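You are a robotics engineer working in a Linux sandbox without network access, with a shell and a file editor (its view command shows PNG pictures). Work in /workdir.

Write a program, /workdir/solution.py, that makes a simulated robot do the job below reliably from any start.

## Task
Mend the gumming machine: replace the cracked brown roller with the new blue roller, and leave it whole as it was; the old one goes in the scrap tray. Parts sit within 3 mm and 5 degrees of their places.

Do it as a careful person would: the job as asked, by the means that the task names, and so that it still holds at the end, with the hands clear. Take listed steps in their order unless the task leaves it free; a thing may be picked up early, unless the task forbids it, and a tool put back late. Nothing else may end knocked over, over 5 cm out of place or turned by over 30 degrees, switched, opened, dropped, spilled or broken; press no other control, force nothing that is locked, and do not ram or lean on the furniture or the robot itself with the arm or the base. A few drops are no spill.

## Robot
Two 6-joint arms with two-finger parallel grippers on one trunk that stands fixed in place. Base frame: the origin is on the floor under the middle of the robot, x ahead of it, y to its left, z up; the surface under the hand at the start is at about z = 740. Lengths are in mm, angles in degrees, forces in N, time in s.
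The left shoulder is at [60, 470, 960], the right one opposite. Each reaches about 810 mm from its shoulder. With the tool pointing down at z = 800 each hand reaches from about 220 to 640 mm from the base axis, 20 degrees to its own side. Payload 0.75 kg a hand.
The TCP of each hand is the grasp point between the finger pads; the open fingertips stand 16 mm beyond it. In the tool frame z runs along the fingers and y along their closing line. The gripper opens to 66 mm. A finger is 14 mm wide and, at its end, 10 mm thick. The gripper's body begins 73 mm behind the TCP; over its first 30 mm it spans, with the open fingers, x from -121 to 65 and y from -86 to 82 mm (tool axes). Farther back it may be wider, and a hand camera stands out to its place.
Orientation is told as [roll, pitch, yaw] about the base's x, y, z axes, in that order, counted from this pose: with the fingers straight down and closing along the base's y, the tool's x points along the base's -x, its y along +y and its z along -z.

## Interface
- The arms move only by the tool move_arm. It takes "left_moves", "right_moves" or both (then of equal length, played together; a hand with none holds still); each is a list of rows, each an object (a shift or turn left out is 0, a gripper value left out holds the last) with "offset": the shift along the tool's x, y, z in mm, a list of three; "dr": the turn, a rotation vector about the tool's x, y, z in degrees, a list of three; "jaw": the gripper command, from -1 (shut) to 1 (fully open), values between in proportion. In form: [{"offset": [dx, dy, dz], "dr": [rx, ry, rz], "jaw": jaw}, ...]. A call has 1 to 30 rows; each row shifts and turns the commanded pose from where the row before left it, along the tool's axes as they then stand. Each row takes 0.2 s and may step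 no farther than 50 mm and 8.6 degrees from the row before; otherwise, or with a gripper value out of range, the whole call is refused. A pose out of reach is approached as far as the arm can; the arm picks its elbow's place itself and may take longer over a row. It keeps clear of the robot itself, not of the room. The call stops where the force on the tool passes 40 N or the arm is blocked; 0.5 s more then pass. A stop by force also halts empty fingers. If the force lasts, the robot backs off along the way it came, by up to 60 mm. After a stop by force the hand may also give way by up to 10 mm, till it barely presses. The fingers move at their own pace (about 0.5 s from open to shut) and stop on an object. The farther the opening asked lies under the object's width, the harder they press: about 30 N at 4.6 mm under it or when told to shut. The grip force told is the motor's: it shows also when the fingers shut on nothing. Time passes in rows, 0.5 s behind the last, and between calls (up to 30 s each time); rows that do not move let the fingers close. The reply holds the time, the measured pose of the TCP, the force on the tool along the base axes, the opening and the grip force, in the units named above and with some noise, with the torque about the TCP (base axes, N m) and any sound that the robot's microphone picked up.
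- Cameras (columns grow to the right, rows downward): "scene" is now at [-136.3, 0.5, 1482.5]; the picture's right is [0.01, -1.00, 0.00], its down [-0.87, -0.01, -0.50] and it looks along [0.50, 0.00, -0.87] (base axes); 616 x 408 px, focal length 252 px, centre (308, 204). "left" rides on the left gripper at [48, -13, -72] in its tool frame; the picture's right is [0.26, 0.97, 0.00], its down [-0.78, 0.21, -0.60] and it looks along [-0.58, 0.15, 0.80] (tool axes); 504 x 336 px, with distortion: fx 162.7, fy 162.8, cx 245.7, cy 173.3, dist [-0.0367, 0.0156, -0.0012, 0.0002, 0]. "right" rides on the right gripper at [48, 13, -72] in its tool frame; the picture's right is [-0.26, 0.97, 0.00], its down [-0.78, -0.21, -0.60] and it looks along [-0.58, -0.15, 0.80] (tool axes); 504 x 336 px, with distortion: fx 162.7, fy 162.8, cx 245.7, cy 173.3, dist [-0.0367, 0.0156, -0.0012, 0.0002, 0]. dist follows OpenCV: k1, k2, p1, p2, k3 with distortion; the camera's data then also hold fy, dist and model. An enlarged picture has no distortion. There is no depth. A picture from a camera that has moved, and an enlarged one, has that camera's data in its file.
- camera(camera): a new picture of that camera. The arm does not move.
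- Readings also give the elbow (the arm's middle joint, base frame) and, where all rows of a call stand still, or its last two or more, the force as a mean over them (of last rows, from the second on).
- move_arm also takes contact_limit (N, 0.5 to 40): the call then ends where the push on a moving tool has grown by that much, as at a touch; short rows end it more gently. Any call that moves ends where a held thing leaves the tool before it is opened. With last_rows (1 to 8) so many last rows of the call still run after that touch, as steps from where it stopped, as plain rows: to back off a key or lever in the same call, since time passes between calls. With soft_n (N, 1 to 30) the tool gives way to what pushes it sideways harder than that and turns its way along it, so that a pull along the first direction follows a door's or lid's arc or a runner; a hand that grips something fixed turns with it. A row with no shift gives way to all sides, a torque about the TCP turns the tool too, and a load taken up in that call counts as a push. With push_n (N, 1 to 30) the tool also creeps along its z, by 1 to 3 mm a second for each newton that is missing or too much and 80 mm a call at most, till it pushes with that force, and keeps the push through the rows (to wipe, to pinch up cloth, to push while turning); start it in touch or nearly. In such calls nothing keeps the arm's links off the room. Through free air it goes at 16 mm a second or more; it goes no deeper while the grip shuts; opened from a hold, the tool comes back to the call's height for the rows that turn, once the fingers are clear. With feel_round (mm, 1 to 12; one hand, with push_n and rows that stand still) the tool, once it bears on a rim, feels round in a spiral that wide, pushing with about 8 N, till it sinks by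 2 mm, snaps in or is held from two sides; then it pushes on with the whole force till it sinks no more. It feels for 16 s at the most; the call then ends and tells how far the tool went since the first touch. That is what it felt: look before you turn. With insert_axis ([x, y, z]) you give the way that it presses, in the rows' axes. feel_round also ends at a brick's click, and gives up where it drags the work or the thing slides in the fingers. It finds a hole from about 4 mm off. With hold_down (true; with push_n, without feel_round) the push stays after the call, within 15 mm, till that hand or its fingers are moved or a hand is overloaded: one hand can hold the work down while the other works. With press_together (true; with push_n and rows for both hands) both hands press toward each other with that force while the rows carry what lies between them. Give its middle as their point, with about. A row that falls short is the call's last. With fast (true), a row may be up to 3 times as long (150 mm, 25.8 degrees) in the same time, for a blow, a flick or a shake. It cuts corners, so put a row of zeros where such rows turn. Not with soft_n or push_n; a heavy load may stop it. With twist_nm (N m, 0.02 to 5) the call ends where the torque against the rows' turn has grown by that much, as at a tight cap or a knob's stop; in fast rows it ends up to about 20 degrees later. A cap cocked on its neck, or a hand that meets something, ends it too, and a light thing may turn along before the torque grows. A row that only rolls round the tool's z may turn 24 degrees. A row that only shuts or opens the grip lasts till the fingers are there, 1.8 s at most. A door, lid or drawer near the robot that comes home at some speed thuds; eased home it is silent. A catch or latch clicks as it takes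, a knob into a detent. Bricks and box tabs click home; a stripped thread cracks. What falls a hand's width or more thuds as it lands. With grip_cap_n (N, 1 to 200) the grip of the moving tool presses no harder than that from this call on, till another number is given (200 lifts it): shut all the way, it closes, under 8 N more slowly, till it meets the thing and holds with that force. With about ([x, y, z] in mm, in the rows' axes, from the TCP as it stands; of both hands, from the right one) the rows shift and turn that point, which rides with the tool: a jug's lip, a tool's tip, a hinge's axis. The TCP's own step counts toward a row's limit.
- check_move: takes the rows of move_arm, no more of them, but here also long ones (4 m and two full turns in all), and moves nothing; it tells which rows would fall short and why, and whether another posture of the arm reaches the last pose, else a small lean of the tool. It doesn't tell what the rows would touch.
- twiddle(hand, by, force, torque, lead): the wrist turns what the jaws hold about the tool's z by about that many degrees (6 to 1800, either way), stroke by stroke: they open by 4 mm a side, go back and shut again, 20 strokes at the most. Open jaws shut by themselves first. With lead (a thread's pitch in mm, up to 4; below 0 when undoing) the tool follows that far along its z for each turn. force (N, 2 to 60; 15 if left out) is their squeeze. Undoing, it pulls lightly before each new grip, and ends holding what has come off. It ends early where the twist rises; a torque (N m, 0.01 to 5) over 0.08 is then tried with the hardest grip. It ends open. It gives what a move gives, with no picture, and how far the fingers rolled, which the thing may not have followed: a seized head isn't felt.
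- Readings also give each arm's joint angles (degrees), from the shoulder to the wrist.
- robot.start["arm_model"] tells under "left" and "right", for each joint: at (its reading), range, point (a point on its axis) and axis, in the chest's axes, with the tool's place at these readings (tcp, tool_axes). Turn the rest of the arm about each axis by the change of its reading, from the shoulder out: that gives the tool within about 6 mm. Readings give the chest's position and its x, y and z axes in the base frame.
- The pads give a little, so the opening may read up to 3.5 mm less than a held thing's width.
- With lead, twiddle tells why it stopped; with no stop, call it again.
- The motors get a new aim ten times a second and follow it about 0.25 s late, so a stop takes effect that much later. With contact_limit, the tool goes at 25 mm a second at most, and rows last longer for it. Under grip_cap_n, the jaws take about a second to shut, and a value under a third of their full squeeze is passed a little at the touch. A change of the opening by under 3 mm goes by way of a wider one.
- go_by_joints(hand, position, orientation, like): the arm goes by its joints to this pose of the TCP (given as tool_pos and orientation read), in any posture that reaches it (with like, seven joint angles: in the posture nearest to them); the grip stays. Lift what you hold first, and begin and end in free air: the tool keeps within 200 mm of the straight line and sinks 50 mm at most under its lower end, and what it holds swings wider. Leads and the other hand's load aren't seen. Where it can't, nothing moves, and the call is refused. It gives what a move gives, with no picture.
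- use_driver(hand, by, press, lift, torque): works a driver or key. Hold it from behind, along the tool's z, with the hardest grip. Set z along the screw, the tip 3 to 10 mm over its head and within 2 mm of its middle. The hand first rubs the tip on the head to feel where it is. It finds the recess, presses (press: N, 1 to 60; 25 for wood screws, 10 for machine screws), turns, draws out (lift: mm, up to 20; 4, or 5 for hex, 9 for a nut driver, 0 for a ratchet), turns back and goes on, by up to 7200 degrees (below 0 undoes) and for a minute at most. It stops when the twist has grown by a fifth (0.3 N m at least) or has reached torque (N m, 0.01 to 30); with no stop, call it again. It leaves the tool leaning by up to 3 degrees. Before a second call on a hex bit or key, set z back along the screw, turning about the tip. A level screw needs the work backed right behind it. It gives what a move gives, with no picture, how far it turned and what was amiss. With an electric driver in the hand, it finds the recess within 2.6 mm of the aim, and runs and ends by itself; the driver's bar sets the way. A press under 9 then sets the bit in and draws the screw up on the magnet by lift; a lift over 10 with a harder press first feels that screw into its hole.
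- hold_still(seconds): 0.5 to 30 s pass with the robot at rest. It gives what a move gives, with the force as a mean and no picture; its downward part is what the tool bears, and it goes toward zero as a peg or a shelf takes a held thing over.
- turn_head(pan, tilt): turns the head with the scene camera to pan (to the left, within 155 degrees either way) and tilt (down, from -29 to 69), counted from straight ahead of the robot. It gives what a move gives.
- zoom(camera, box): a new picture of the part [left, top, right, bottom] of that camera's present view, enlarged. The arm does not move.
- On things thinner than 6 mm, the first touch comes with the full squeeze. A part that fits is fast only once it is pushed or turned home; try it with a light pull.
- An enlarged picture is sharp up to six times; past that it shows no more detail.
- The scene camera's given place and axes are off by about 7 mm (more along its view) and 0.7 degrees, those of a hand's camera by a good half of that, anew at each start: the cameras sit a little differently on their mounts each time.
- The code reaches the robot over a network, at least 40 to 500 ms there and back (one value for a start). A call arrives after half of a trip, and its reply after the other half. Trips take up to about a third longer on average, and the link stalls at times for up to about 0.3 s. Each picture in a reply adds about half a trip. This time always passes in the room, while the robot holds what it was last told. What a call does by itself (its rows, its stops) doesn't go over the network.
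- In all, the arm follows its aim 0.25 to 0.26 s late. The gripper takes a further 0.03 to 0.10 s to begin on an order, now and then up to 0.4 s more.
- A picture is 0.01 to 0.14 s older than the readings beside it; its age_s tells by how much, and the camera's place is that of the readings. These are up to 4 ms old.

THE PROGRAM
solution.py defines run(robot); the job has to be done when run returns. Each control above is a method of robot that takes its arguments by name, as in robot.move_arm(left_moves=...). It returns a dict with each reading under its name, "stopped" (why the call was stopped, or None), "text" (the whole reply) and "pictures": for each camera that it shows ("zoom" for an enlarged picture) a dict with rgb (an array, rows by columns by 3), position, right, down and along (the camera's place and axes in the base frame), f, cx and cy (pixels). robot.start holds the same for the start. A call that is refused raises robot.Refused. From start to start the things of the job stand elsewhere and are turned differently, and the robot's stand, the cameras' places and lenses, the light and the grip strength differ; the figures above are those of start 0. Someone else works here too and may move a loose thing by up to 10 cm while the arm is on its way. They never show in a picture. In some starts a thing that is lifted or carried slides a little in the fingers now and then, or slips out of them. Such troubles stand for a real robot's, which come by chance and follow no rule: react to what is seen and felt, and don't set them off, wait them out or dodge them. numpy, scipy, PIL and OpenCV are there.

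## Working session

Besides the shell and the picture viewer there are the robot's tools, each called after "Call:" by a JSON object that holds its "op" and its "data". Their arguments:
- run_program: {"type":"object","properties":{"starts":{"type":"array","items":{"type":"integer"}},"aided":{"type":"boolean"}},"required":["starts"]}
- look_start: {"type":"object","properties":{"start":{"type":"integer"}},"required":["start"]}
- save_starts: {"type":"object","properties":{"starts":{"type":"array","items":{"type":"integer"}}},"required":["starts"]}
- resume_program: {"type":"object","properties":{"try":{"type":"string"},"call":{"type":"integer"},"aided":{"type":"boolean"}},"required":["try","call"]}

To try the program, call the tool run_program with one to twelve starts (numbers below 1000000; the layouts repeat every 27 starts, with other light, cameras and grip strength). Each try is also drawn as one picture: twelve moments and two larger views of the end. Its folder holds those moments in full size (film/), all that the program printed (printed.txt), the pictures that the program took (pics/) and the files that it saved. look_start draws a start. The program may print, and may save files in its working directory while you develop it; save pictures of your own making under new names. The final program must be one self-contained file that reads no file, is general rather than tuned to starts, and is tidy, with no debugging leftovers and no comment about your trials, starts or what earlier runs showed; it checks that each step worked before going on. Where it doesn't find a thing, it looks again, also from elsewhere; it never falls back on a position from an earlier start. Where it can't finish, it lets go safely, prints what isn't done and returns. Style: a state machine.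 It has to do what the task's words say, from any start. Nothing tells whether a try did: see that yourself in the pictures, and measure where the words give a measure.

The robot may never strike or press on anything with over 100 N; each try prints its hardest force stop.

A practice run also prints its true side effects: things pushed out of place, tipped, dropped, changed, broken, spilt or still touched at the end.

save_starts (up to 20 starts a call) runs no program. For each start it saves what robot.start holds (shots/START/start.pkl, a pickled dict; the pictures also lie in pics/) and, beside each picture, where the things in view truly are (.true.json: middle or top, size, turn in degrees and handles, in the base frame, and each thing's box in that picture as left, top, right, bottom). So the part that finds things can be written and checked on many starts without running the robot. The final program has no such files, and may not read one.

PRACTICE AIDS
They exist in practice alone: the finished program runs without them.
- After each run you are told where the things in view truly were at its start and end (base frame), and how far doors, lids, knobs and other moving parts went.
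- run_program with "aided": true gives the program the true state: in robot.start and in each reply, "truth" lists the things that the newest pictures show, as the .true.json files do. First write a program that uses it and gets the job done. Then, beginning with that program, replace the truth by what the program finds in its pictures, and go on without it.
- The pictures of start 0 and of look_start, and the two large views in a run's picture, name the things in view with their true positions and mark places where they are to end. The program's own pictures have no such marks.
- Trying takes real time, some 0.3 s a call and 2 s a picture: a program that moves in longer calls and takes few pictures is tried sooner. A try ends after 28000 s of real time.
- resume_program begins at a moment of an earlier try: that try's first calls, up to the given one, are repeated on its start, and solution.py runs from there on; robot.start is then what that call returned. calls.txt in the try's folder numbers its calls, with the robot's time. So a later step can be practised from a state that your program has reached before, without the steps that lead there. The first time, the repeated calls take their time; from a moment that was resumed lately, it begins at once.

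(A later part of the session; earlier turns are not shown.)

View /workdir/runs/014_start2/film.png

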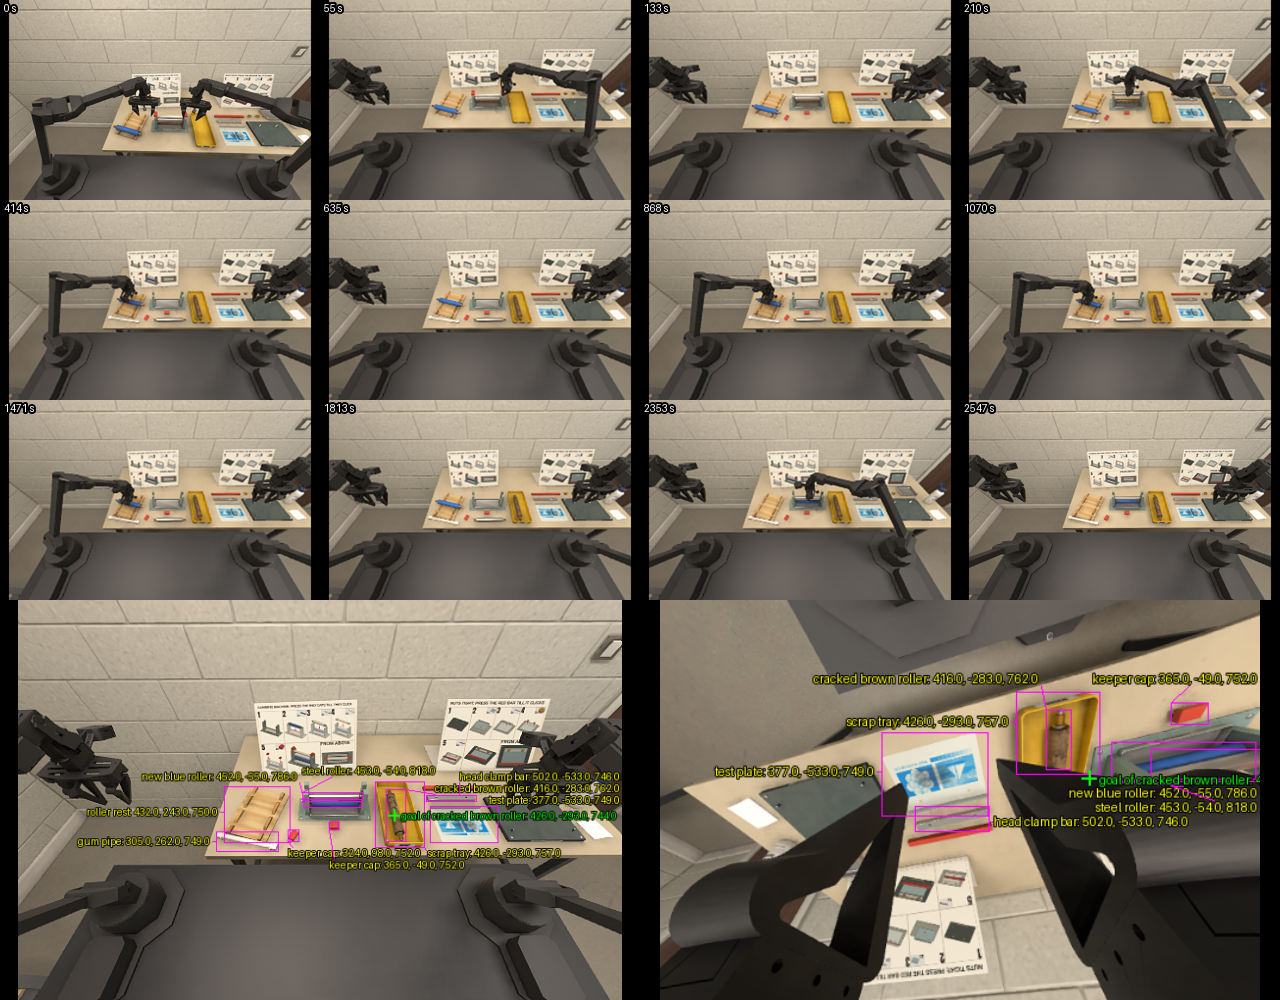

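```bash
cd /workdir/runs/014_start2; awk '$1>=18 && $1<=161' log.txt | grep -v " pose " | cut -c1-200 | sed 's/  */ /g'
```

```text
18 fit [7] blue roller sc 0.73 blu0.74/124 x [ 3.1 -4.4 0.6 2.1 0. ] err[ 4.4 0.5 -7.4 0.9] 0.5s
18 fit [8] blue roller sc 0.72 blu0.73/132 x [-0.3 -0.3 -0. 0.1 -0. ] err[-2.6 -2.6 2.2 -0.1] 0.6s
18 CHOOSE 
18 move right cap right cost 2.4 take [ 0. -103.1 150.7 90.2 -0. 8. ] put [-88.1 5. 28.7 0. 8. -0. ] 2.1s
18 REACH ('right cap', 'right')
21 nudge [ -0.2 -101.1 217.8] miss [-0.3 2.1 -2.8 -0.3 0.2 0.5] F [ 3.1 2.9 -1.4] lift 0.0 op 65.9
22 nudge [ -0.3 -102.1 218.7] miss [-0.3 1. -1.8 -0.5 0.3 0.2] F [-0.7 -0.9 -3.3] lift 0.0 op 65.9
23 fit [9] machine sc 0.67 mac0.62/134 bro0.70/11 ste0.35/31 pip0.71/57 lef0.84/23 rig0.94/30 res0.70/66 x [-0.1 0.1 -0.6 0.4 0.4 -0. ] 1.5s
25 nudge [ 0.6 -102.2 182.9] miss [ 0.6 1. 2.2 0.3 -0.4 0.3] F [0.6 1.2 1.5] lift 0.0 op 65.9
26 fit [10] machine sc 0.68 mac0.59/147 bro0.57/10 ste0.41/21 pip0.74/59 lef0.85/26 rig0.95/35 res0.72/61 x [-0.3 -0. -0.4 -0.1 -0. -0.1] 1.3s
26 GRASP ('right cap', 'right')
29 nudge [ 1. -102.2 156.2] miss [ 1. 0.9 0.6 0. -0.1 0. ] F [-0.6 0.6 1.2] lift 0.0 op 58.4
30 nudge [ 0.6 -102.3 156.1] miss [ 0.6 0.8 0.5 -0. 0. 0. ] F [1.3 0.8 0.5] lift 0.0 op 58.4
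31 creep [ 0.6 -102.8 153.9] miss [ 0.7 0.4 2.7 0.1 -0.1 -0.1] F [1.9 1.1 2. ] lift 0.0 op 58.4
32 creep [ -0.5 -104. 148.3] miss [-0.4 -1. -2.2 -0.5 0.5 -0.1] F [-4.7 -3.5 0.4] lift -0.9 op 58.2
33 LIFT ('right cap', 'right')
34 HEARD pop
34 creep [ -0.3 -105.3 136.6] miss [-0.2 -0.3 -3.3 -0.7 0.7 0.1] F [-3.2 -1.4 -2.2] lift 0.1 op 37.0
35 creep [ -0.1 -105.4 141.1] miss [-0.1 -0.5 -1.3 -0.6 0.4 0.2] F [ 0.4 0.5 -3.3] lift 1.2 op 37.0
36 creep [ -0.1 -105.5 146.9] miss [-0.1 -0.5 -0. -0.3 0.1 0. ] F [ 0.9 -0.1 -3.8] lift 1.6 op 37.0
37 creep [ 0.1 -105.5 147.3] miss [ 0.1 -0.5 -0.5 -0.3 0.1 -0.1] F [-0.5 0. -3.4] lift 1.4 op 37.0
38 CARRY ('right cap', 'right')
40 fit [11] right cap sc 0.72 rig0.68/20 mac0.71/99 ste0.93/38 pip0.74/28 tra0.47/16 x [-0.9 0. 0.4 0.2 0.3 0.1 0.1 1.1 0.7 -1.5 0. 0. ] err[-1.8 1. 0.2 -0.4] 1.0s
40 LAY ('right cap', 'right')
42 nudge [-88.7 4.7 21.7] miss [ 1.5 -0.4 -0.3 -0.3 0.2 -0. ] F [-2.8 -3. 1.6] lift 0.1 op 36.9
43 creep [-88.3 6.5 20.8] miss [1.5 1.3 1.9 0.4 0.1 0.1] F [1.8 2. 1.1] lift 0.1 op 36.9
44 creep [-89.1 5.8 18.5] miss [0.6 0.7 0.5 0.5 0.1 0.1] F [1. 2.8 1.1] lift -0.6 op 36.9
45 creep [-89.5 4.8 14.7] miss [ 0.3 -0.3 -1. 0.3 0.2 0. ] F [-0.8 -1.1 1.9] lift -0.8 op 36.9
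46 creep [-90. 3.7 11.7] miss [ 0. -1.5 -0. -0.1 0.3 -0. ] F [-3.2 -6.1 3.5] lift -0.3 op 36.9
47 creep [-88.9 6.2 11.8] miss [0.8 1. 2.7 0.6 0.2 0.1] F [-0.6 -1.3 3.4] lift -0.2 op 36.9
48 creep [-88.7 6.7 11.6] miss [0.9 1.5 2.5 0.7 0.1 0.2] F [-1.6 -4.1 8.6] lift -1.3 op 36.9
48 RELEASE ('right cap', 'right')
51 SURVEY 
53 fit [12] tray sc 0.59 tra0.59/120 x [-1.2 -0.2 0.5] err[-3.5 1.4 -0.3] 0.4s
53 fit [13] rest sc 0.63 res0.64/136 x [-0.1 -0.2 -0. ] 0.4s
53 fit [14] blue roller sc 0.70 blu0.79/15 x [0.1 0.6 0. ] err[-2.4 -2.1 2.2 -0.1] 0.4s
53 fit [15] right cap sc 0.74 rig0.85/13 x [0.2 0.2 0. ] err[-1.6 0.5 0. -0.1] 0.2s
53 CHOOSE 
53 move left cap left cost 2.1 take [ 0. 104.3 151.3 -89.8 -0. -16. ] put [-130.3 154.4 29.3 -120. -8. -13.8] 1.2s
53 REACH ('left cap', 'left')
56 nudge [ -0.8 102.4 220.2] miss [-0.8 -1.9 -1.1 0.1 0.2 -0.1] F [-3.6 3.4 -3.6] lift 0.0 op 66.1
57 fit [16] machine sc 0.72 mac0.69/127 bro0.43/6 ste0.53/22 pip0.75/55 lef0.90/32 tra0.76/80 x [ 0.6 -0.2 -0.4 -0.7 0.2 -0. ] 1.2s
59 nudge [ 1.5 103.7 183. ] miss [ 1.5 -0.6 1.7 -0.2 -0.1 -0.2] F [ 5.1 -4.8 2.6] lift 0.0 op 66.1
60 fit [17] machine sc 0.66 mac0.59/148 bro0.41/3 ste0.47/17 pip0.73/51 lef0.91/24 tra0.75/75 x [-0.1 -0.1 -0.4 -0.2 0.1 0. ] 1.2s
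60 GRASP ('left cap', 'left')
63 nudge [ 0.8 105. 156.9] miss [ 0.8 0.6 0.6 0.2 0.2 -0. ] F [-0.1 0.7 1.9] lift 0.0 op 58.1
64 creep [ 0.6 105.6 152.2] miss [ 0.6 1.3 0.3 0.2 0. -0.1] F [ 2.3 -2.7 1.9] lift 0.0 op 58.1
65 LIFT ('left cap', 'left')
66 HEARD pop
66 creep [ 0.1 105.6 137.8] miss [-0.3 0.4 -2.3 0.4 0.3 -0.1] F [-5.4 5.3 -2. ] lift 0.1 op 37.0
67 creep [ 2.6 103.9 143.7] miss [ 1.8 -1.1 -0.1 -0.3 -0.6 0. ] F [10. -9. -0.3] lift 0.8 op 37.0
68 creep [ -0.2 105.5 146.4] miss [-0.7 0.3 -1.6 0.3 0.2 -0.2] F [-2.3 2.9 -3.5] lift 0.6 op 37.0
69 creep [ 1.4 105. 148.3] miss [ 0.8 -0.2 0.3 0.2 0. 0.4] F [-2.5 3.2 -2.5] lift 1.0 op 37.0
70 CARRY ('left cap', 'left')
72 fit [18] left cap sc 0.68 lef0.54/18 mac0.80/80 bro0.00/4 tra0.54/24 x [-0.3 0.7 0.3 -0.3 0.3 -0.2 0.1 -0.1 -0. -0. 0. -0. ] err[-1.5 2.4 0.8 -0.5] 0.8s
72 LAY ('left cap', 'left')
74 nudge [-131.5 154. 22.4] miss [-1.5 -1.1 0.4 0.1 -0.1 -0.1] F [0.1 0. 1.2] lift 0.1 op 37.0
75 creep [-130.9 154.3 19.3] miss [-0.9 -0.7 -0.1 0.1 0.1 0.1] F [-0.9 1.4 1.3] lift 0.1 op 37.0
76 creep [-129.8 155.9 16.3] miss [ 0.1 0.7 0. 0.4 -0.2 -0. ] F [-2.2 2.3 1.9] lift 0.3 op 37.0
77 creep [-129.9 155.2 13.5] miss [ 0.1 0.1 0.2 0.4 -0.2 0.1] F [-1.8 2.3 3.3] lift 0.4 op 37.0
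78 creep [-129.7 154.7 12.8] miss [ 0.3 -0.4 2.3 0.2 -0.2 0.1] F [-1.2 2.5 5.4] lift 0.4 op 37.0
79 creep [-129.4 154.1 12.8] miss [ 0.5 -0.9 3. 0. -0.3 0.1] F [-3. 3.6 6.6] lift -0.4 op 37.0
80 creep [-129.5 154.1 12.8] miss [ 0.5 -0.9 3. 0.1 -0.2 0. ] F [-3.5 3.2 7.4] lift -1.5 op 37.0
80 RELEASE ('left cap', 'left')
83 SURVEY 
85 fit [19] tray sc 0.58 tra0.59/120 x [-0. -0.1 0.1] err[-3.6 1.4 -0.3] 0.4s
85 fit [20] rest sc 0.63 res0.64/136 x [-0. -0. -0.] 0.4s
85 fit [21] blue roller sc 0.69 blu0.77/16 x [0. 0.4 0. ] err[-2.2 -1.6 2.2 -0.1] 0.4s
85 fit [22] left cap sc 0.62 lef0.71/15 x [ 0.9 -0.8 0. ] err[-1.1 0. 0. -0.2] 0.2s
85 fit [23] right cap sc 0.74 rig0.85/13 x [0.1 0.1 0. ] err[-1.5 0.4 0. -0.1] 0.2s
85 CHOOSE 
85 move pipe left cost 14.2 take [ 0. 13.4 124.1 -89.8 -0. -30. ] put [-137.6 333.2 20.1 -100. -5.1 -29.5] 0.7s
85 REACH ('pipe', 'left')
88 nudge [ 0.3 11.7 192.6] miss [ 0.3 -1.7 -1.5 0.2 0. -0.3] F [-5.4 4.6 -2. ] lift 0.0 op 65.8
89 fit [24] machine sc 0.73 mac0.79/87 bro0.80/11 ste0.57/16 pip0.83/61 tra0.65/112 x [ 0.1 -0.2 -0. -0.1 0. -0.1] 0.8s
91 fit [25] machine sc 0.77 mac0.82/96 bro0.83/14 ste0.67/17 pip0.86/61 tra0.65/70 x [ 0.1 0.3 -0.2 -0.1 -0.1 0.2] 0.9s
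91 GRASP ('pipe', 'left')
94 nudge [ 1. 13.1 130.1] miss [ 1. -0.3 1. 0. 0. -0.1] F [ 2.6 -1.8 1.3] lift 0.0 op 37.8
95 creep [ 0.1 13.5 124.9] miss [ 0.1 0.1 -0.2 -0.1 0. 0. ] F [ 4.8 -4. 1.6] lift 0.0 op 37.8
96 LIFT ('pipe', 'left')
97 creep [ 0.7 0.2 119.5] miss [0.2 0.2 0.5 0.3 0.4 0.1] F [-8.5 8.4 -1.4] lift 0.5 op 16.8
98 creep [ 0.7 0.3 121.2] miss [ 0.2 0.3 -4.2 0.5 0.5 0.1] F [ 1.8 -3. -2.5] lift 0.1 op 16.8
99 creep [ 1.1 -0.5 127.3] miss [ 0.6 -0.5 0.1 0.5 0.4 0.1] F [ 5.6 -4.2 -2. ] lift 1.5 op 16.8
100 creep [ 1. -0.5 128.6] miss [ 0.4 -0.6 -4.7 0.5 0.4 0. ] F [-0.1 -1. -4.3] lift 1.2 op 16.8
101 creep [ 1. -0.3 133.5] miss [ 0.4 -0.4 -1.1 0.4 0.3 0.1] F [ 2.8 -3.2 -4.5] lift 2.9 op 16.8
102 creep [ 2.7 -1.2 142.6] miss [ 2. -1.2 3. -0. 0. 0.3] F [ 0.4 -1.2 -4.1] lift 3.1 op 16.8
103 creep [ 2.7 -0.8 144.8] miss [ 2. -0.8 -0.2 -0. 0.2 0.6] F [-0.9 1.5 -3.5] lift 1.6 op 16.8
104 CARRY ('pipe', 'left')
106 fit [26] pipe sc 0.69 pip0.74/46 mac0.22/6 tra0.63/33 res0.74/67 x [ 0.5 0.3 0.1 -0.3 0.1 -0. 0.1 -0.1 0.3 0.8 -0.1 -0.1] err[-0.4 1.2 1.8 -0.6] 0.9s
106 LAY ('pipe', 'left')
108 nudge [-140.4 318.5 18.8] miss [-0.6 -1.4 -0.2 -0.3 -0.4 0.5] F [ 0. -1.2 -0.5] lift 0.5 op 16.8
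109 creep [-139.2 319.5 16.2] miss [ 0.5 -0.5 0.4 -0.1 -0.7 0.4] F [-1.4 1.5 2.1] lift 0.5 op 16.8
110 creep [-140.7 319.5 12.6] miss [-0.8 -0.5 -0.6 -0.1 -0.5 0.3] F [-2.1 1. 1.7] lift 0.5 op 16.8
111 creep [-140.3 319.1 11. ] miss [-0.5 -0.8 1.4 -0.3 -0.6 0.4] F [-3.1 1.5 7.8] lift 0.8 op 16.8
112 creep [-139.5 318.3 11.1] miss [ 0.2 -1.6 3. -0.7 -0.8 0.5] F [-4.2 3.3 13.1] lift 0.4 op 16.8
113 creep [-139.1 317.8 11. ] miss [ 0.5 -2. 2.8 -0.9 -0.8 0.6] F [-3.8 1.9 15.4] lift -0.7 op 16.8
113 RELEASE ('pipe', 'left')
116 SURVEY 
118 fit [27] tray sc 0.58 tra0.59/120 x [-0. -0. -0.] err[-3.6 1.4 -0.3] 0.4s
118 fit [28] rest sc 0.63 res0.64/137 x [ 0. -0. 0.] 0.4s
118 fit [29] blue roller sc 0.71 blu0.80/16 x [ 0. 0.3 -0. ] err[-2.1 -1.4 2.3 -0.2] 0.4s
118 fit [30] pipe sc 0.79 pip0.82/61 x [-0.5 -2.1 0.2] err[-1. -0.2 0. -0.4] 0.3s
118 fit [31] left cap sc 0.64 lef0.73/15 x [ 0.3 -0.1 0. ] err[-0.8 -0.2 0. -0.1] 0.2s
118 fit [32] right cap sc 0.75 rig0.87/13 x [0. 0.1 0. ] err[-1.4 0.4 0. -0. ] 0.2s
118 CHOOSE 
118 move steel roller right cost 10.6 take [ 0. 1.9 84.7 90.2 -0. 8. ] put [-150. -8.1 20.7 90. 0. 8. ] 0.5s
118 REACH ('steel roller', 'right')
121 nudge [ -0.1 3.9 156.1] miss [-0.1 2.1 1.5 0.2 -0.5 0.1] F [4.5 3.9 1.9] lift 0.0 op 65.9
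122 fit [33] machine sc 0.75 mac0.70/140 bro0.84/21 ste0.81/60 res0.79/94 x [-0.3 -0.6 0.3 0.3 -0.1 -0.4] 0.9s
124 fit [34] machine sc 0.70 mac0.63/146 bro0.77/23 ste0.77/52 res0.77/76 x [-0.1 -0.5 0.1 -0. -0.4 0.1] 0.9s
124 GRASP ('steel roller', 'right')
127 creep [-0.3 1.9 86. ] miss [-0.4 0.2 1.4 0.3 -0.5 0.1] F [-0.7 -0.8 0.7] lift 0.0 op 49.5
128 creep [-0.4 1.7 84. ] miss [-0.5 -0.1 -0.5 0.1 -0.3 0.1] F [-2.8 -2.3 0.7] lift -0.3 op 49.5
129 LIFT ('steel roller', 'right')
130 creep [-0.3 1.4 85.4] miss [ 0.2 1.1 0.5 -0.4 0.3 -0.1] F [-8.1 -8.4 -3.2] lift 4.5 op 29.2
131 creep [-0.1 -0.6 86.8] miss [ 0.5 -0.8 -4.4 -1. 0.4 -0. ] F [-2.8 -1.5 -6.6] lift 4.1 op 29.2
132 creep [-0.2 1.1 91.4] miss [ 0.4 0.8 -1.2 -0.9 0.5 -0.2] F [-4. -3. -7.2] lift 5.7 op 29.2
133 creep [-0.2 1.4 92.3] miss [ 0.2 1.2 -4.9 -0.5 0.2 -0.1] F [ 9.5 11.7 -6.2] lift 6.0 op 29.2
134 creep [-0.5 1.3 99. ] miss [ 0.1 1.1 0.8 -0.5 0.2 -0.2] F [-0.8 -0.6 -6.6] lift 7.8 op 29.2
135 creep [ -0.3 1. 102.3] miss [ 0.2 0.8 -2.5 -0.7 0.2 -0. ] F [-0.6 -0.4 -7.2] lift 7.3 op 29.2
136 creep [ 1.3 1.6 109.3] miss [ 1.9 1.5 1.3 -0.8 0. -0. ] F [ 0.7 0.6 -8. ] lift 8.1 op 29.2
137 creep [ 2.5 1.5 115.3] miss [ 3. 1.5 0.4 -0.4 -0.7 -0. ] F [10.7 11.4 -6.1] lift 7.4 op 29.2
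138 creep [ 0.4 0.9 121.6] miss [ 1. 0.9 0.7 -0.9 -0.1 -0.2] F [ 1.1 0.3 -7.5] lift 7.2 op 29.2
139 creep [ 0.1 0.7 127. ] miss [ 0.7 0.6 -0.3 -0.8 -0.2 -0. ] F [ 1.1 1.5 -6.8] lift 6.9 op 29.2
140 creep [ 1.5 0.9 134.5] miss [ 2.1 0.9 2. -0.8 -0.4 0. ] F [ 4.8 4.2 -5.9] lift 6.9 op 29.2
141 creep [ 1.2 0.5 141.2] miss [ 1.7 0.5 1.2 -0.6 -0.5 -0.1] F [ 5.8 6.9 -4.7] lift 6.0 op 29.2
142 creep [ 2.5 3. 148.7] miss [ 3. 3.1 5. -0.2 -0.8 -0.2] F [ 0.9 0.5 -5.7] lift 5.5 op 29.2
143 CARRY ('steel roller', 'right')
145 fit [35] steel roller sc 0.71 ste0.79/42 mac0.85/47 bro0.34/4 res0.57/54 x [-0.2 -0.2 0.2 0.2 -0.2 0.4 0.3 0.2 0.1 0.1 -0. ] err[-0.9 0.3 -0.7 0.3] 0.7s
145 LAY ('steel roller', 'right')
147 creep [-148.6 -8.9 22.7] miss [ 1.4 1.2 1.2 0.1 -0.4 0. ] F [-0.7 -2. -0.8] lift 4.5 op 29.2
148 creep [-149.4 -8.7 20.6] miss [ 0.6 1.4 1. 0.1 -0.2 0.3] F [-2.4 -3.4 -0.3] lift 4.2 op 29.2
149 creep [-150.2 -9.2 17.2] miss [-0.2 0.8 -0.5 -0.1 0. 0.2] F [-1.3 -3.1 -1.7] lift 3.9 op 29.2
150 creep [-149.3 -9.1 14.8] miss [ 0.8 1. 0.7 -0.1 -0.2 0.2] F [-1.1 -2.7 -1.5] lift 4.2 op 29.2
151 creep [-149.1 -9.2 13.9] miss [ 1. 0.9 2.2 -0.1 -0.2 0.2] F [-1.3 -3.8 3.3] lift 4.1 op 29.2
152 creep [-149.1 -9.1 14. ] miss [ 1.1 1. 3.2 -0.1 -0.3 0.2] F [-1. -2.3 6.5] lift 3.3 op 29.2
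153 creep [-149. -9.1 14. ] miss [ 1.2 1. 3.1 0. -0.3 0.1] F [-0.5 -1.8 7.6] lift 2.2 op 29.2
154 creep [-149. -9. 14.] miss [ 1.2 1.1 3.1 -0. -0.2 0.1] F [-2. -5.3 8.2] lift 1.1 op 29.2
155 creep [-149. -9. 14.] miss [ 1.2 1.1 3. -0. -0.2 0.1] F [-1.1 -4.5 9.2] lift 0.1 op 29.2
156 creep [-149. -9. 14.1] miss [ 1.2 1.1 3.1 -0. -0.2 -0. ] F [-1.2 -1.6 11.7] lift -1.0 op 29.2
156 RELEASE ('steel roller', 'right')
159 SURVEY 
161 fit [36] tray sc 0.58 tra0.59/120 x [-0. 0. 0.] err[-3.6 1.5 -0.3] 0.4s
161 fit [37] rest sc 0.63 res0.64/137 x [ 0. 0. -0.] 0.4s
161 fit [38] blue roller sc 0.73 blu0.82/16 x [ 0.1 0.2 -0. ] err[-2.1 -1.2 2.3 -0.2] 0.4s
161 fit [39] steel roller sc 0.68 ste0.72/32 x [ 2.3 -0.5 0.1] err[-0.7 0.5 0. -0.1] 0.3s
161 fit [40] pipe sc 0.78 pip0.80/61 x [-0. -0.5 0. ] err[-1.1 -0.7 0. -0.4] 0.4s
161 fit [41] left cap sc 0.65 lef0.73/15 x [ 0.1 -0.1 0. ] err[-0.8 -0.3 0. -0.1] 0.3s
161 fit [42] right cap sc 0.74 rig0.85/13 x [-0. -0. 0.] err[-1.5 0.4 0. -0. ] 0.2s
161 CHOOSE 
161 move brown roller right cost 2.5 take [ 0. 1.9 51.7 90.2 -0. 8. ] put [ -27.8 -236.6 27.7 -1.1 8. -0.2] 0.1s
161 REACH ('brown roller', 'right')
```

```bash
cd /workdir; ls; ls dev; wc -l dev/p*.py dev/devlog.py; cat dev/mk.sh
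```

```text
dev
pics
runs
shots
solution.py
start0
a12.py
a13.py
a14.py
a15.py
a16.py
a17.py
a18.py
a19.py
a20.py
an11.py
an7.py
base.py
bundle.py
devlog.py
exp10.py
exp8.py
fit0.py
fit_finger.py
fs.py
kin.py
maps.py
mk.sh
models0.py
off.py
old
p1_geometry.py
p2_shapes.py
p3_models.py
p4_vision.py
p5_arm.py
p6_hand.py
p7_world.py
p8_plan.py
p9_job.py
sheet.py
stop_choose.py
top.py
util.py
   75 dev/p1_geometry.py
  113 dev/p2_shapes.py
  115 dev/p3_models.py
  274 dev/p4_vision.py
  161 dev/p5_arm.py
  124 dev/p6_hand.py
  293 dev/p7_world.py
  140 dev/p8_plan.py
  300 dev/p9_job.py
   83 dev/devlog.py
 1678 total
#!/bin/sh
cd /workdir/dev; cat p1_geometry.py p2_shapes.py p3_models.py p4_vision.py p5_arm.py p6_hand.py p7_world.py p8_plan.py p9_job.py "$@" > ../solution.py; cd /tmp; python -c "exec(open('/workdir/solution.py').read())"
```

```bash
cd /workdir/dev; cat p1_geometry.py p2_shapes.py p3_models.py
```

```text
import itertools
from collections import namedtuple

import cv2
import numpy as np
from scipy import linalg, ndimage
from scipy.spatial.transform import Rotation

X, Y, Z = np.eye(3)


# ---------------------------------------------------------------- poses (4 x 4 matrices, mm and degrees)

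def unit(v):
    v = np.asarray(v, float)
    return v / np.maximum(np.linalg.norm(v, axis=-1, keepdims=True), 1e-12)


def turn(rotvec):
    return cv2.Rodrigues(np.radians(np.asarray(rotvec, float)))[0]


def rotvec(R):
    return Rotation.from_matrix(R[:3, :3]).as_rotvec(degrees=True)


def pose(p=(0, 0, 0), R=np.eye(3)):
    T = np.eye(4)
    T[:3, :3], T[:3, 3] = R, p
    return T


def step(x):
    """The pose for three shifts and a rotation vector."""
    return pose(x[:3], turn(x[3:6]))


def unstep(T):
    return np.r_[T[:3, 3], rotvec(T)]


def inv(T):
    return pose(-T[:3, :3].T @ T[:3, 3], T[:3, :3].T)


def apply(T, points):
    return np.asarray(points, float) @ T[:3, :3].T + T[:3, 3]


def shifted(T, shift):
    T = T.copy()
    T[..., :3, 3] += shift
    return T


def gap(A, B):
    """The shift and the turn from one pose to another, in the base's axes."""
    return np.r_[B[:3, 3] - A[:3, 3], rotvec(B[:3, :3] @ A[:3, :3].T)]


def bridged(A, gap_):
    return pose(A[:3, 3] + gap_[:3], turn(gap_[3:6]) @ A[:3, :3])


def flat(x, y, z, yaw):
    return pose((x, y, z), turn(Z * yaw))


def yaw_of(T):
    """The heading of a thing whose length lies along its y."""
    return float(np.degrees(np.arctan2(-T[0, 1], T[1, 1])))


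def wrap(angle, period=360):
    return (angle + period / 2) % period - period / 2


# ---------------------------------------------------------------- shapes

class Solid:
    """A convex piece of one material: its bounding planes, and its edges as
    (end, end, rounding, normal of one face, normal of the other, faces meet in a visible crease)."""

    def __init__(self, material, normals, offsets, edges, corners):
        self.material, self.edges, self.corners = material, edges, np.array(corners, float)
        self.normals, self.offsets = np.array(normals, float), np.array(offsets, float)


def loft(material, low, high, rounding=0.0):
    """The convex solid between two outlines with the same number of corners."""
    low, high = np.array(low, float), np.array(high, float)
    count, middle = len(low), (low.mean(0) + high.mean(0)) / 2
    anchors = np.vstack([low, low[0], high[0]])
    normals = unit(np.vstack([np.cross(np.roll(low, -1, 0) - low, high - low),
                              *[np.cross(ring[1] - ring[0], ring[2] - ring[1]) for ring in (low, high)]]))
    normals *= np.sign(np.sum(normals * (anchors - middle), 1, keepdims=True))
    offsets = np.sum(normals * anchors, 1)

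    def corner(side, end):
        faces = [(side - 1) % count, side % count, count + end]
        return np.linalg.solve(normals[faces], offsets[faces] - rounding)

    edges = []
    for i in range(count):
        edges.append((corner(i, 0), corner(i, 1), rounding, normals[i], normals[(i - 1) % count], True))
        edges += [(corner(i, end), corner(i + 1, end), rounding, normals[i], normals[count + end], True)
                  for end in (0, 1)]
    return Solid(material, normals, offsets, edges, [*low, *high])


def prism(material, outline, y0, y1, rounding=0.0):
    """A convex outline in x and z, drawn out along y."""
    return loft(material, *[[(x, y, z) for x, z in outline] for y in (y0, y1)], rounding)


def box(material, x0, x1, y0, y1, z0, z1, rounding=0.0):
    return prism(material, [(x0, z0), (x1, z0), (x1, z1), (x0, z1)], y0, y1, rounding)


def cylinder(material, radius, y0, y1, rounding=0.0):
    """A cylinder round the y axis."""
    y0, y1 = sorted((y0, y1))
    angles = np.arange(16) * np.pi / 8
    spokes = np.c_[np.cos(angles), 0 * angles, np.sin(angles)]
    edges = [(Y * (y0 + 2), Y * (y1 - 2), radius, side * Y, 0 * Y, False) for side in (1, -1)]
    for a, b in zip(spokes, np.roll(spokes, -1, 0)):
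        reach = (radius - rounding) * 1.015
        for y, face in ((y0 + rounding, -Y), (y1 - rounding, Y)):
            edges.append((a * reach + Y * y, b * reach + Y * y, rounding, unit(a + b), face, False))
    return Solid(material, [*spokes, -Y, Y], [*[radius * 0.985] * 16, -y0, y1], edges,
                 [*(spokes * radius + Y * y0), *(spokes * radius + Y * y1)])


class Shape:
    """Solids that move as one, with points spread along their edges."""

    def __init__(self, solids, spacing=5.0):
        self.solids = solids
        self.corners = np.vstack([s.corners for s in solids])
        rows, self.material = [], []
        for solid in solids:
            for a, b, rounding, n1, n2, crease in solid.edges:
                length = np.linalg.norm(b - a)
                count = int(np.ceil(length / spacing))
                for t in (np.arange(count) + 0.5) / count:
                    rows.append([*(a + t * (b - a)), *unit(b - a), *n1, *n2, rounding, length / count, crease])
                    self.material.append(solid.material)
        rows = np.array(rows).reshape(-1, 15)
        self.point, self.tangent, self.n1, self.n2 = np.split(rows[:, :12], 4, 1)
        self.rounding, self.length, self.crease = rows[:, 12], rows[:, 13], rows[:, 14] > 0
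        self.material = np.array(self.material)
        self.seam = np.zeros(len(rows), bool)
        for solid in solids:
            def inside(a, b):
                return np.all((self.point + 0.2 * (a * self.n1 + b * self.n2)) @ solid.normals.T < solid.offsets, 1)
            self.seam |= (self.material == solid.material) & self.crease & (inside(1, -1) | inside(-1, 1)) & ~inside(1, 1)

    def outline(self, eye):
        """Edge points as they show from the eye: which ones, where, their outward direction, and
        whether they lie on the solid's outline (else on a crease)."""
        sight = eye - self.point
        round_ = ~self.n2.any(1)
        across = unit(np.cross(self.tangent, sight))
        toward = sight - self.tangent * np.sum(sight * self.tangent, 1, keepdims=True)
        front1, front2 = np.sum(self.n1 * sight, 1) > 0, np.sum(self.n2 * sight, 1) > 0
        rim = round_ | (front1 != front2)
        side = np.where(round_, self.n1[:, 1], np.sum(across * (self.n1 + self.n2), 1))
        across *= np.where(side < 0, -1, 1)[:, None]
        sine = np.minimum(self.rounding / np.linalg.norm(toward, axis=1), 0.99)[:, None]
        bulge = np.where(rim[:, None], across * np.sqrt(1 - sine ** 2) + unit(toward) * sine, unit(self.n1 + self.n2))
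        shown = np.flatnonzero((rim | (front1 & front2 & self.crease)) & ~self.seam)
        return shown, (self.point + bulge * self.rounding[:, None])[shown], across[shown], rim[shown]

    def hits(self, eye, rays):
        """For each ray from the eye: how far along it the shape is met (inf if not), and the material there."""
        nearest, material = np.full(len(rays), np.inf), np.full(len(rays), '', 'U8')
        for solid in self.solids:
            rate = rays @ solid.normals.T
            rate[np.abs(rate) < 1e-9] = 1e-9
            t = (solid.offsets - solid.normals @ eye) / rate
            enter, leave = np.where(rate < 0, t, -np.inf).max(1), np.where(rate > 0, t, np.inf).min(1)
            met = (enter < leave) & (enter > 0) & (enter < nearest)
            nearest[met], material[met] = enter[met], solid.material
        return nearest, material

    def distance(self, points):
        """A lower bound on how far each point lies outside the shape."""
        return np.min([(points @ s.normals.T - s.offsets).max(-1) for s in self.solids], 0)


# ---------------------------------------------------------------- the things of the job (each with its length along y)

BOTH = (1, -1)
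POST_TOP = 130.0
NOTCHES = (-75, 0, 75)


def machine():
    pan = box('metal', -47, 47, -94, 94, 6, 20)
    pan.edges = []
    solids = [box('green', -55, 55, -139.5, 139.5, 0, 6, 0.8), pan]
    post = [(11.75, 6), (32, 6), (32, POST_TOP - 4), (28, POST_TOP), (12.75, POST_TOP), (11.75, POST_TOP - 1)]
    for end in BOTH:
        solids.append(box('green', -8.75, 8.75, end * 97, end * 113, 6, 38))
        for side in BOTH:
            solids.append(prism('green', [(side * x, z) for x, z in post], end * 97, end * 113))
            solids.append(box('green', side * 8.75, side * 11.75, end * 97, end * 113, 6, 104))
    return Shape(solids)


def roller(material, radius):
    solids = [cylinder(material, radius, -89.5, 89.5, 1.5)]
    for end in BOTH:
        solids += [cylinder('metal', 11.5, end * 89.5, end * 93), cylinder('brass', 8, end * 93, end * 113),
                   cylinder('metal', 5, end * 113, end * 120)]
    return Shape(solids)


def pipe():
    solids = [cylinder('white', 9, -91.5, 91.5)]
    for end in BOTH:
        solids += [box('white', -14, 14, end * 91.5, end * 95.5, -9, 9), box('white', -11, 11, end * 97, end * 113, -9, 9)]
    return Shape(solids)


def cap():
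    return Shape([box('red', -19, 19, -12, 12, -4, 12, 2.5), box('red', -11.3, 11.3, -7, 7, -12, -4)], 3)


def roller_rest():
    solids = [box('wood', -115, 115, -85, 85, 0, 8)]
    for side, end in itertools.product(BOTH, BOTH):
        for block in ((4.5, 70.5, 59, 16), (79.5, 115, 115, 91)):
            solids.append(prism('wood', [(side * x, z) for x, z in zip(block, (8, 8, 21, 21))], end * 54, end * 66))
    return Shape(solids)


def tray():
    solids = [box('yellow', -65, 65, -145, 145, 0, 4)]
    solids[0].edges = []
    for side in BOTH:
        solids += [box('yellow', side * 62.5, side * 65, -137, 137, 4, 35), box('yellow', -57, 57, side * 142.5, side * 145, 4, 35)]
    return Shape(solids)


SHAPES = {'machine': machine(), 'tray': tray(), 'rest': roller_rest(), 'brown roller': roller('brown', 18),
          'blue roller': roller('blue', 18), 'steel roller': roller('metal', 15), 'pipe': pipe(),
          'left cap': cap(), 'right cap': cap()}

# A part's kind, its place in the machine, its width between the pads, its middle's height over its foot, its weight.
Part = namedtuple('Part', 'kind seat width foot weight')
PARTS = {'brown roller': Part('roller', pose((0, 0, 46)), 36, 18, 2.5),
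         'blue roller': Part('roller', pose((0, 0, 46)), 36, 18, 2.5),
         'steel roller': Part('roller', pose((0, 0, 79)), 30, 15, 4.5),
         'pipe': Part('pipe', pose((0, 0, 113)), 18, 9, 0.5),
         'left cap': Part('cap', pose((0, 105, 134)), 38, 12, 0.1),
         'right cap': Part('cap', pose((0, -105, 134)), 38, 12, 0.1)}


def grid(xs, ys, zs):
    return np.array(list(itertools.product(xs, ys, zs)), float)


def marks(name):
    """What tells a thing from afar: materials, each with its weight, points that show it and points beside that don't."""
    if name == 'machine':
        return [('red', 0.5, grid([0], (-105, 105), [140]), grid((-50, 50), (-140, -70, 70, 140), [140])),
                ('green', 0.5, np.vstack([grid([-32], (-105, 105), (30, 70, 110)), grid([-45], (-127, 127), [6])]),
                 np.vstack([grid([-75], (-120, 0, 120), [0]), grid([-40], (-160, 160), [0])]))]
    if name in ('tray', 'rest'):
        material, x, y, z = ('yellow', 65, 145, 20) if name == 'tray' else ('wood', 115, 85, 8)
        xs, ys = np.linspace(15 - x, x - 15, 4), np.linspace(15 - y, y - 15, 4)
        return [(material, 1, grid(xs, ys, [z]), np.vstack([grid((-x - 22, x + 22), ys, [z]), grid(xs, (-y - 22, y + 22), [z])]))]
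    if PARTS[name].kind == 'cap':
        return [('red', 1, grid((-8, 8), (-3, 3), [4]), np.vstack([grid((-34, 34), [0], [4]), grid((-14, 14), (-28, 28), [4])]))]
    ys, beside = np.linspace(-78, 78, 7), PARTS[name].width * 0.6 + 10
    material = SHAPES[name].solids[0].material.replace('metal', 'white')
    body = (material, 0.7, grid([0], ys, [0]), np.vstack([grid((-beside, beside), ys, [0]), grid((-3, 3), (-132, 132), [0])]))
    bushes = ('brass', 0.3, grid([0], (-103, 103), [0]), grid((-22, 22), (-103, 103), [0]))
    return [body] if name == 'pipe' else [body, bushes]


def finger_tip(side):
    """The last 30 mm of a finger as the hand's camera sees it; its pad lies at y = 0."""
    tip = loft('black', [(8, 0, 15.7), (-1.9, 0, 15.7), (-1.9, side * 1.5, 15.7), (8, side * 1.5, 15.7)],
               [(14, side * 3, -14), (-12.5, side * 3, -14), (-12.5, side * 15, -14), (14, side * 15, -14)])
    tip.edges = [(*edge[:5], False) for edge in tip.edges if max(edge[0][2], edge[1][2]) > 0]
    return Shape([tip], 1.0)


def finger(side):
    return Shape([finger_tip(side).solids[0],
                  loft('black', [(14, side * 3, -14), (-12.5, side * 3, -14), (-12.5, side * 15, -14), (14, side * 15, -14)],
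                       [(26, side * 12, -73), (-26, side * 12, -73), (-26, side * 45, -73), (26, side * 45, -73)])])


def gripper_body(sign):
    return Shape([box('black', -28, 28, -86, 86, -102, -73), box('black', -121, -28, -24, 24, -135, -80),
                  box('black', 42, 66, sign * 13 - 11, sign * 13 + 11, -90, -68), box('black', -32, 32, -32, 32, -230, -102)])


FINGERS = {side: finger(side) for side in BOTH}
BODIES = {'left': gripper_body(-1), 'right': gripper_body(1)}
```

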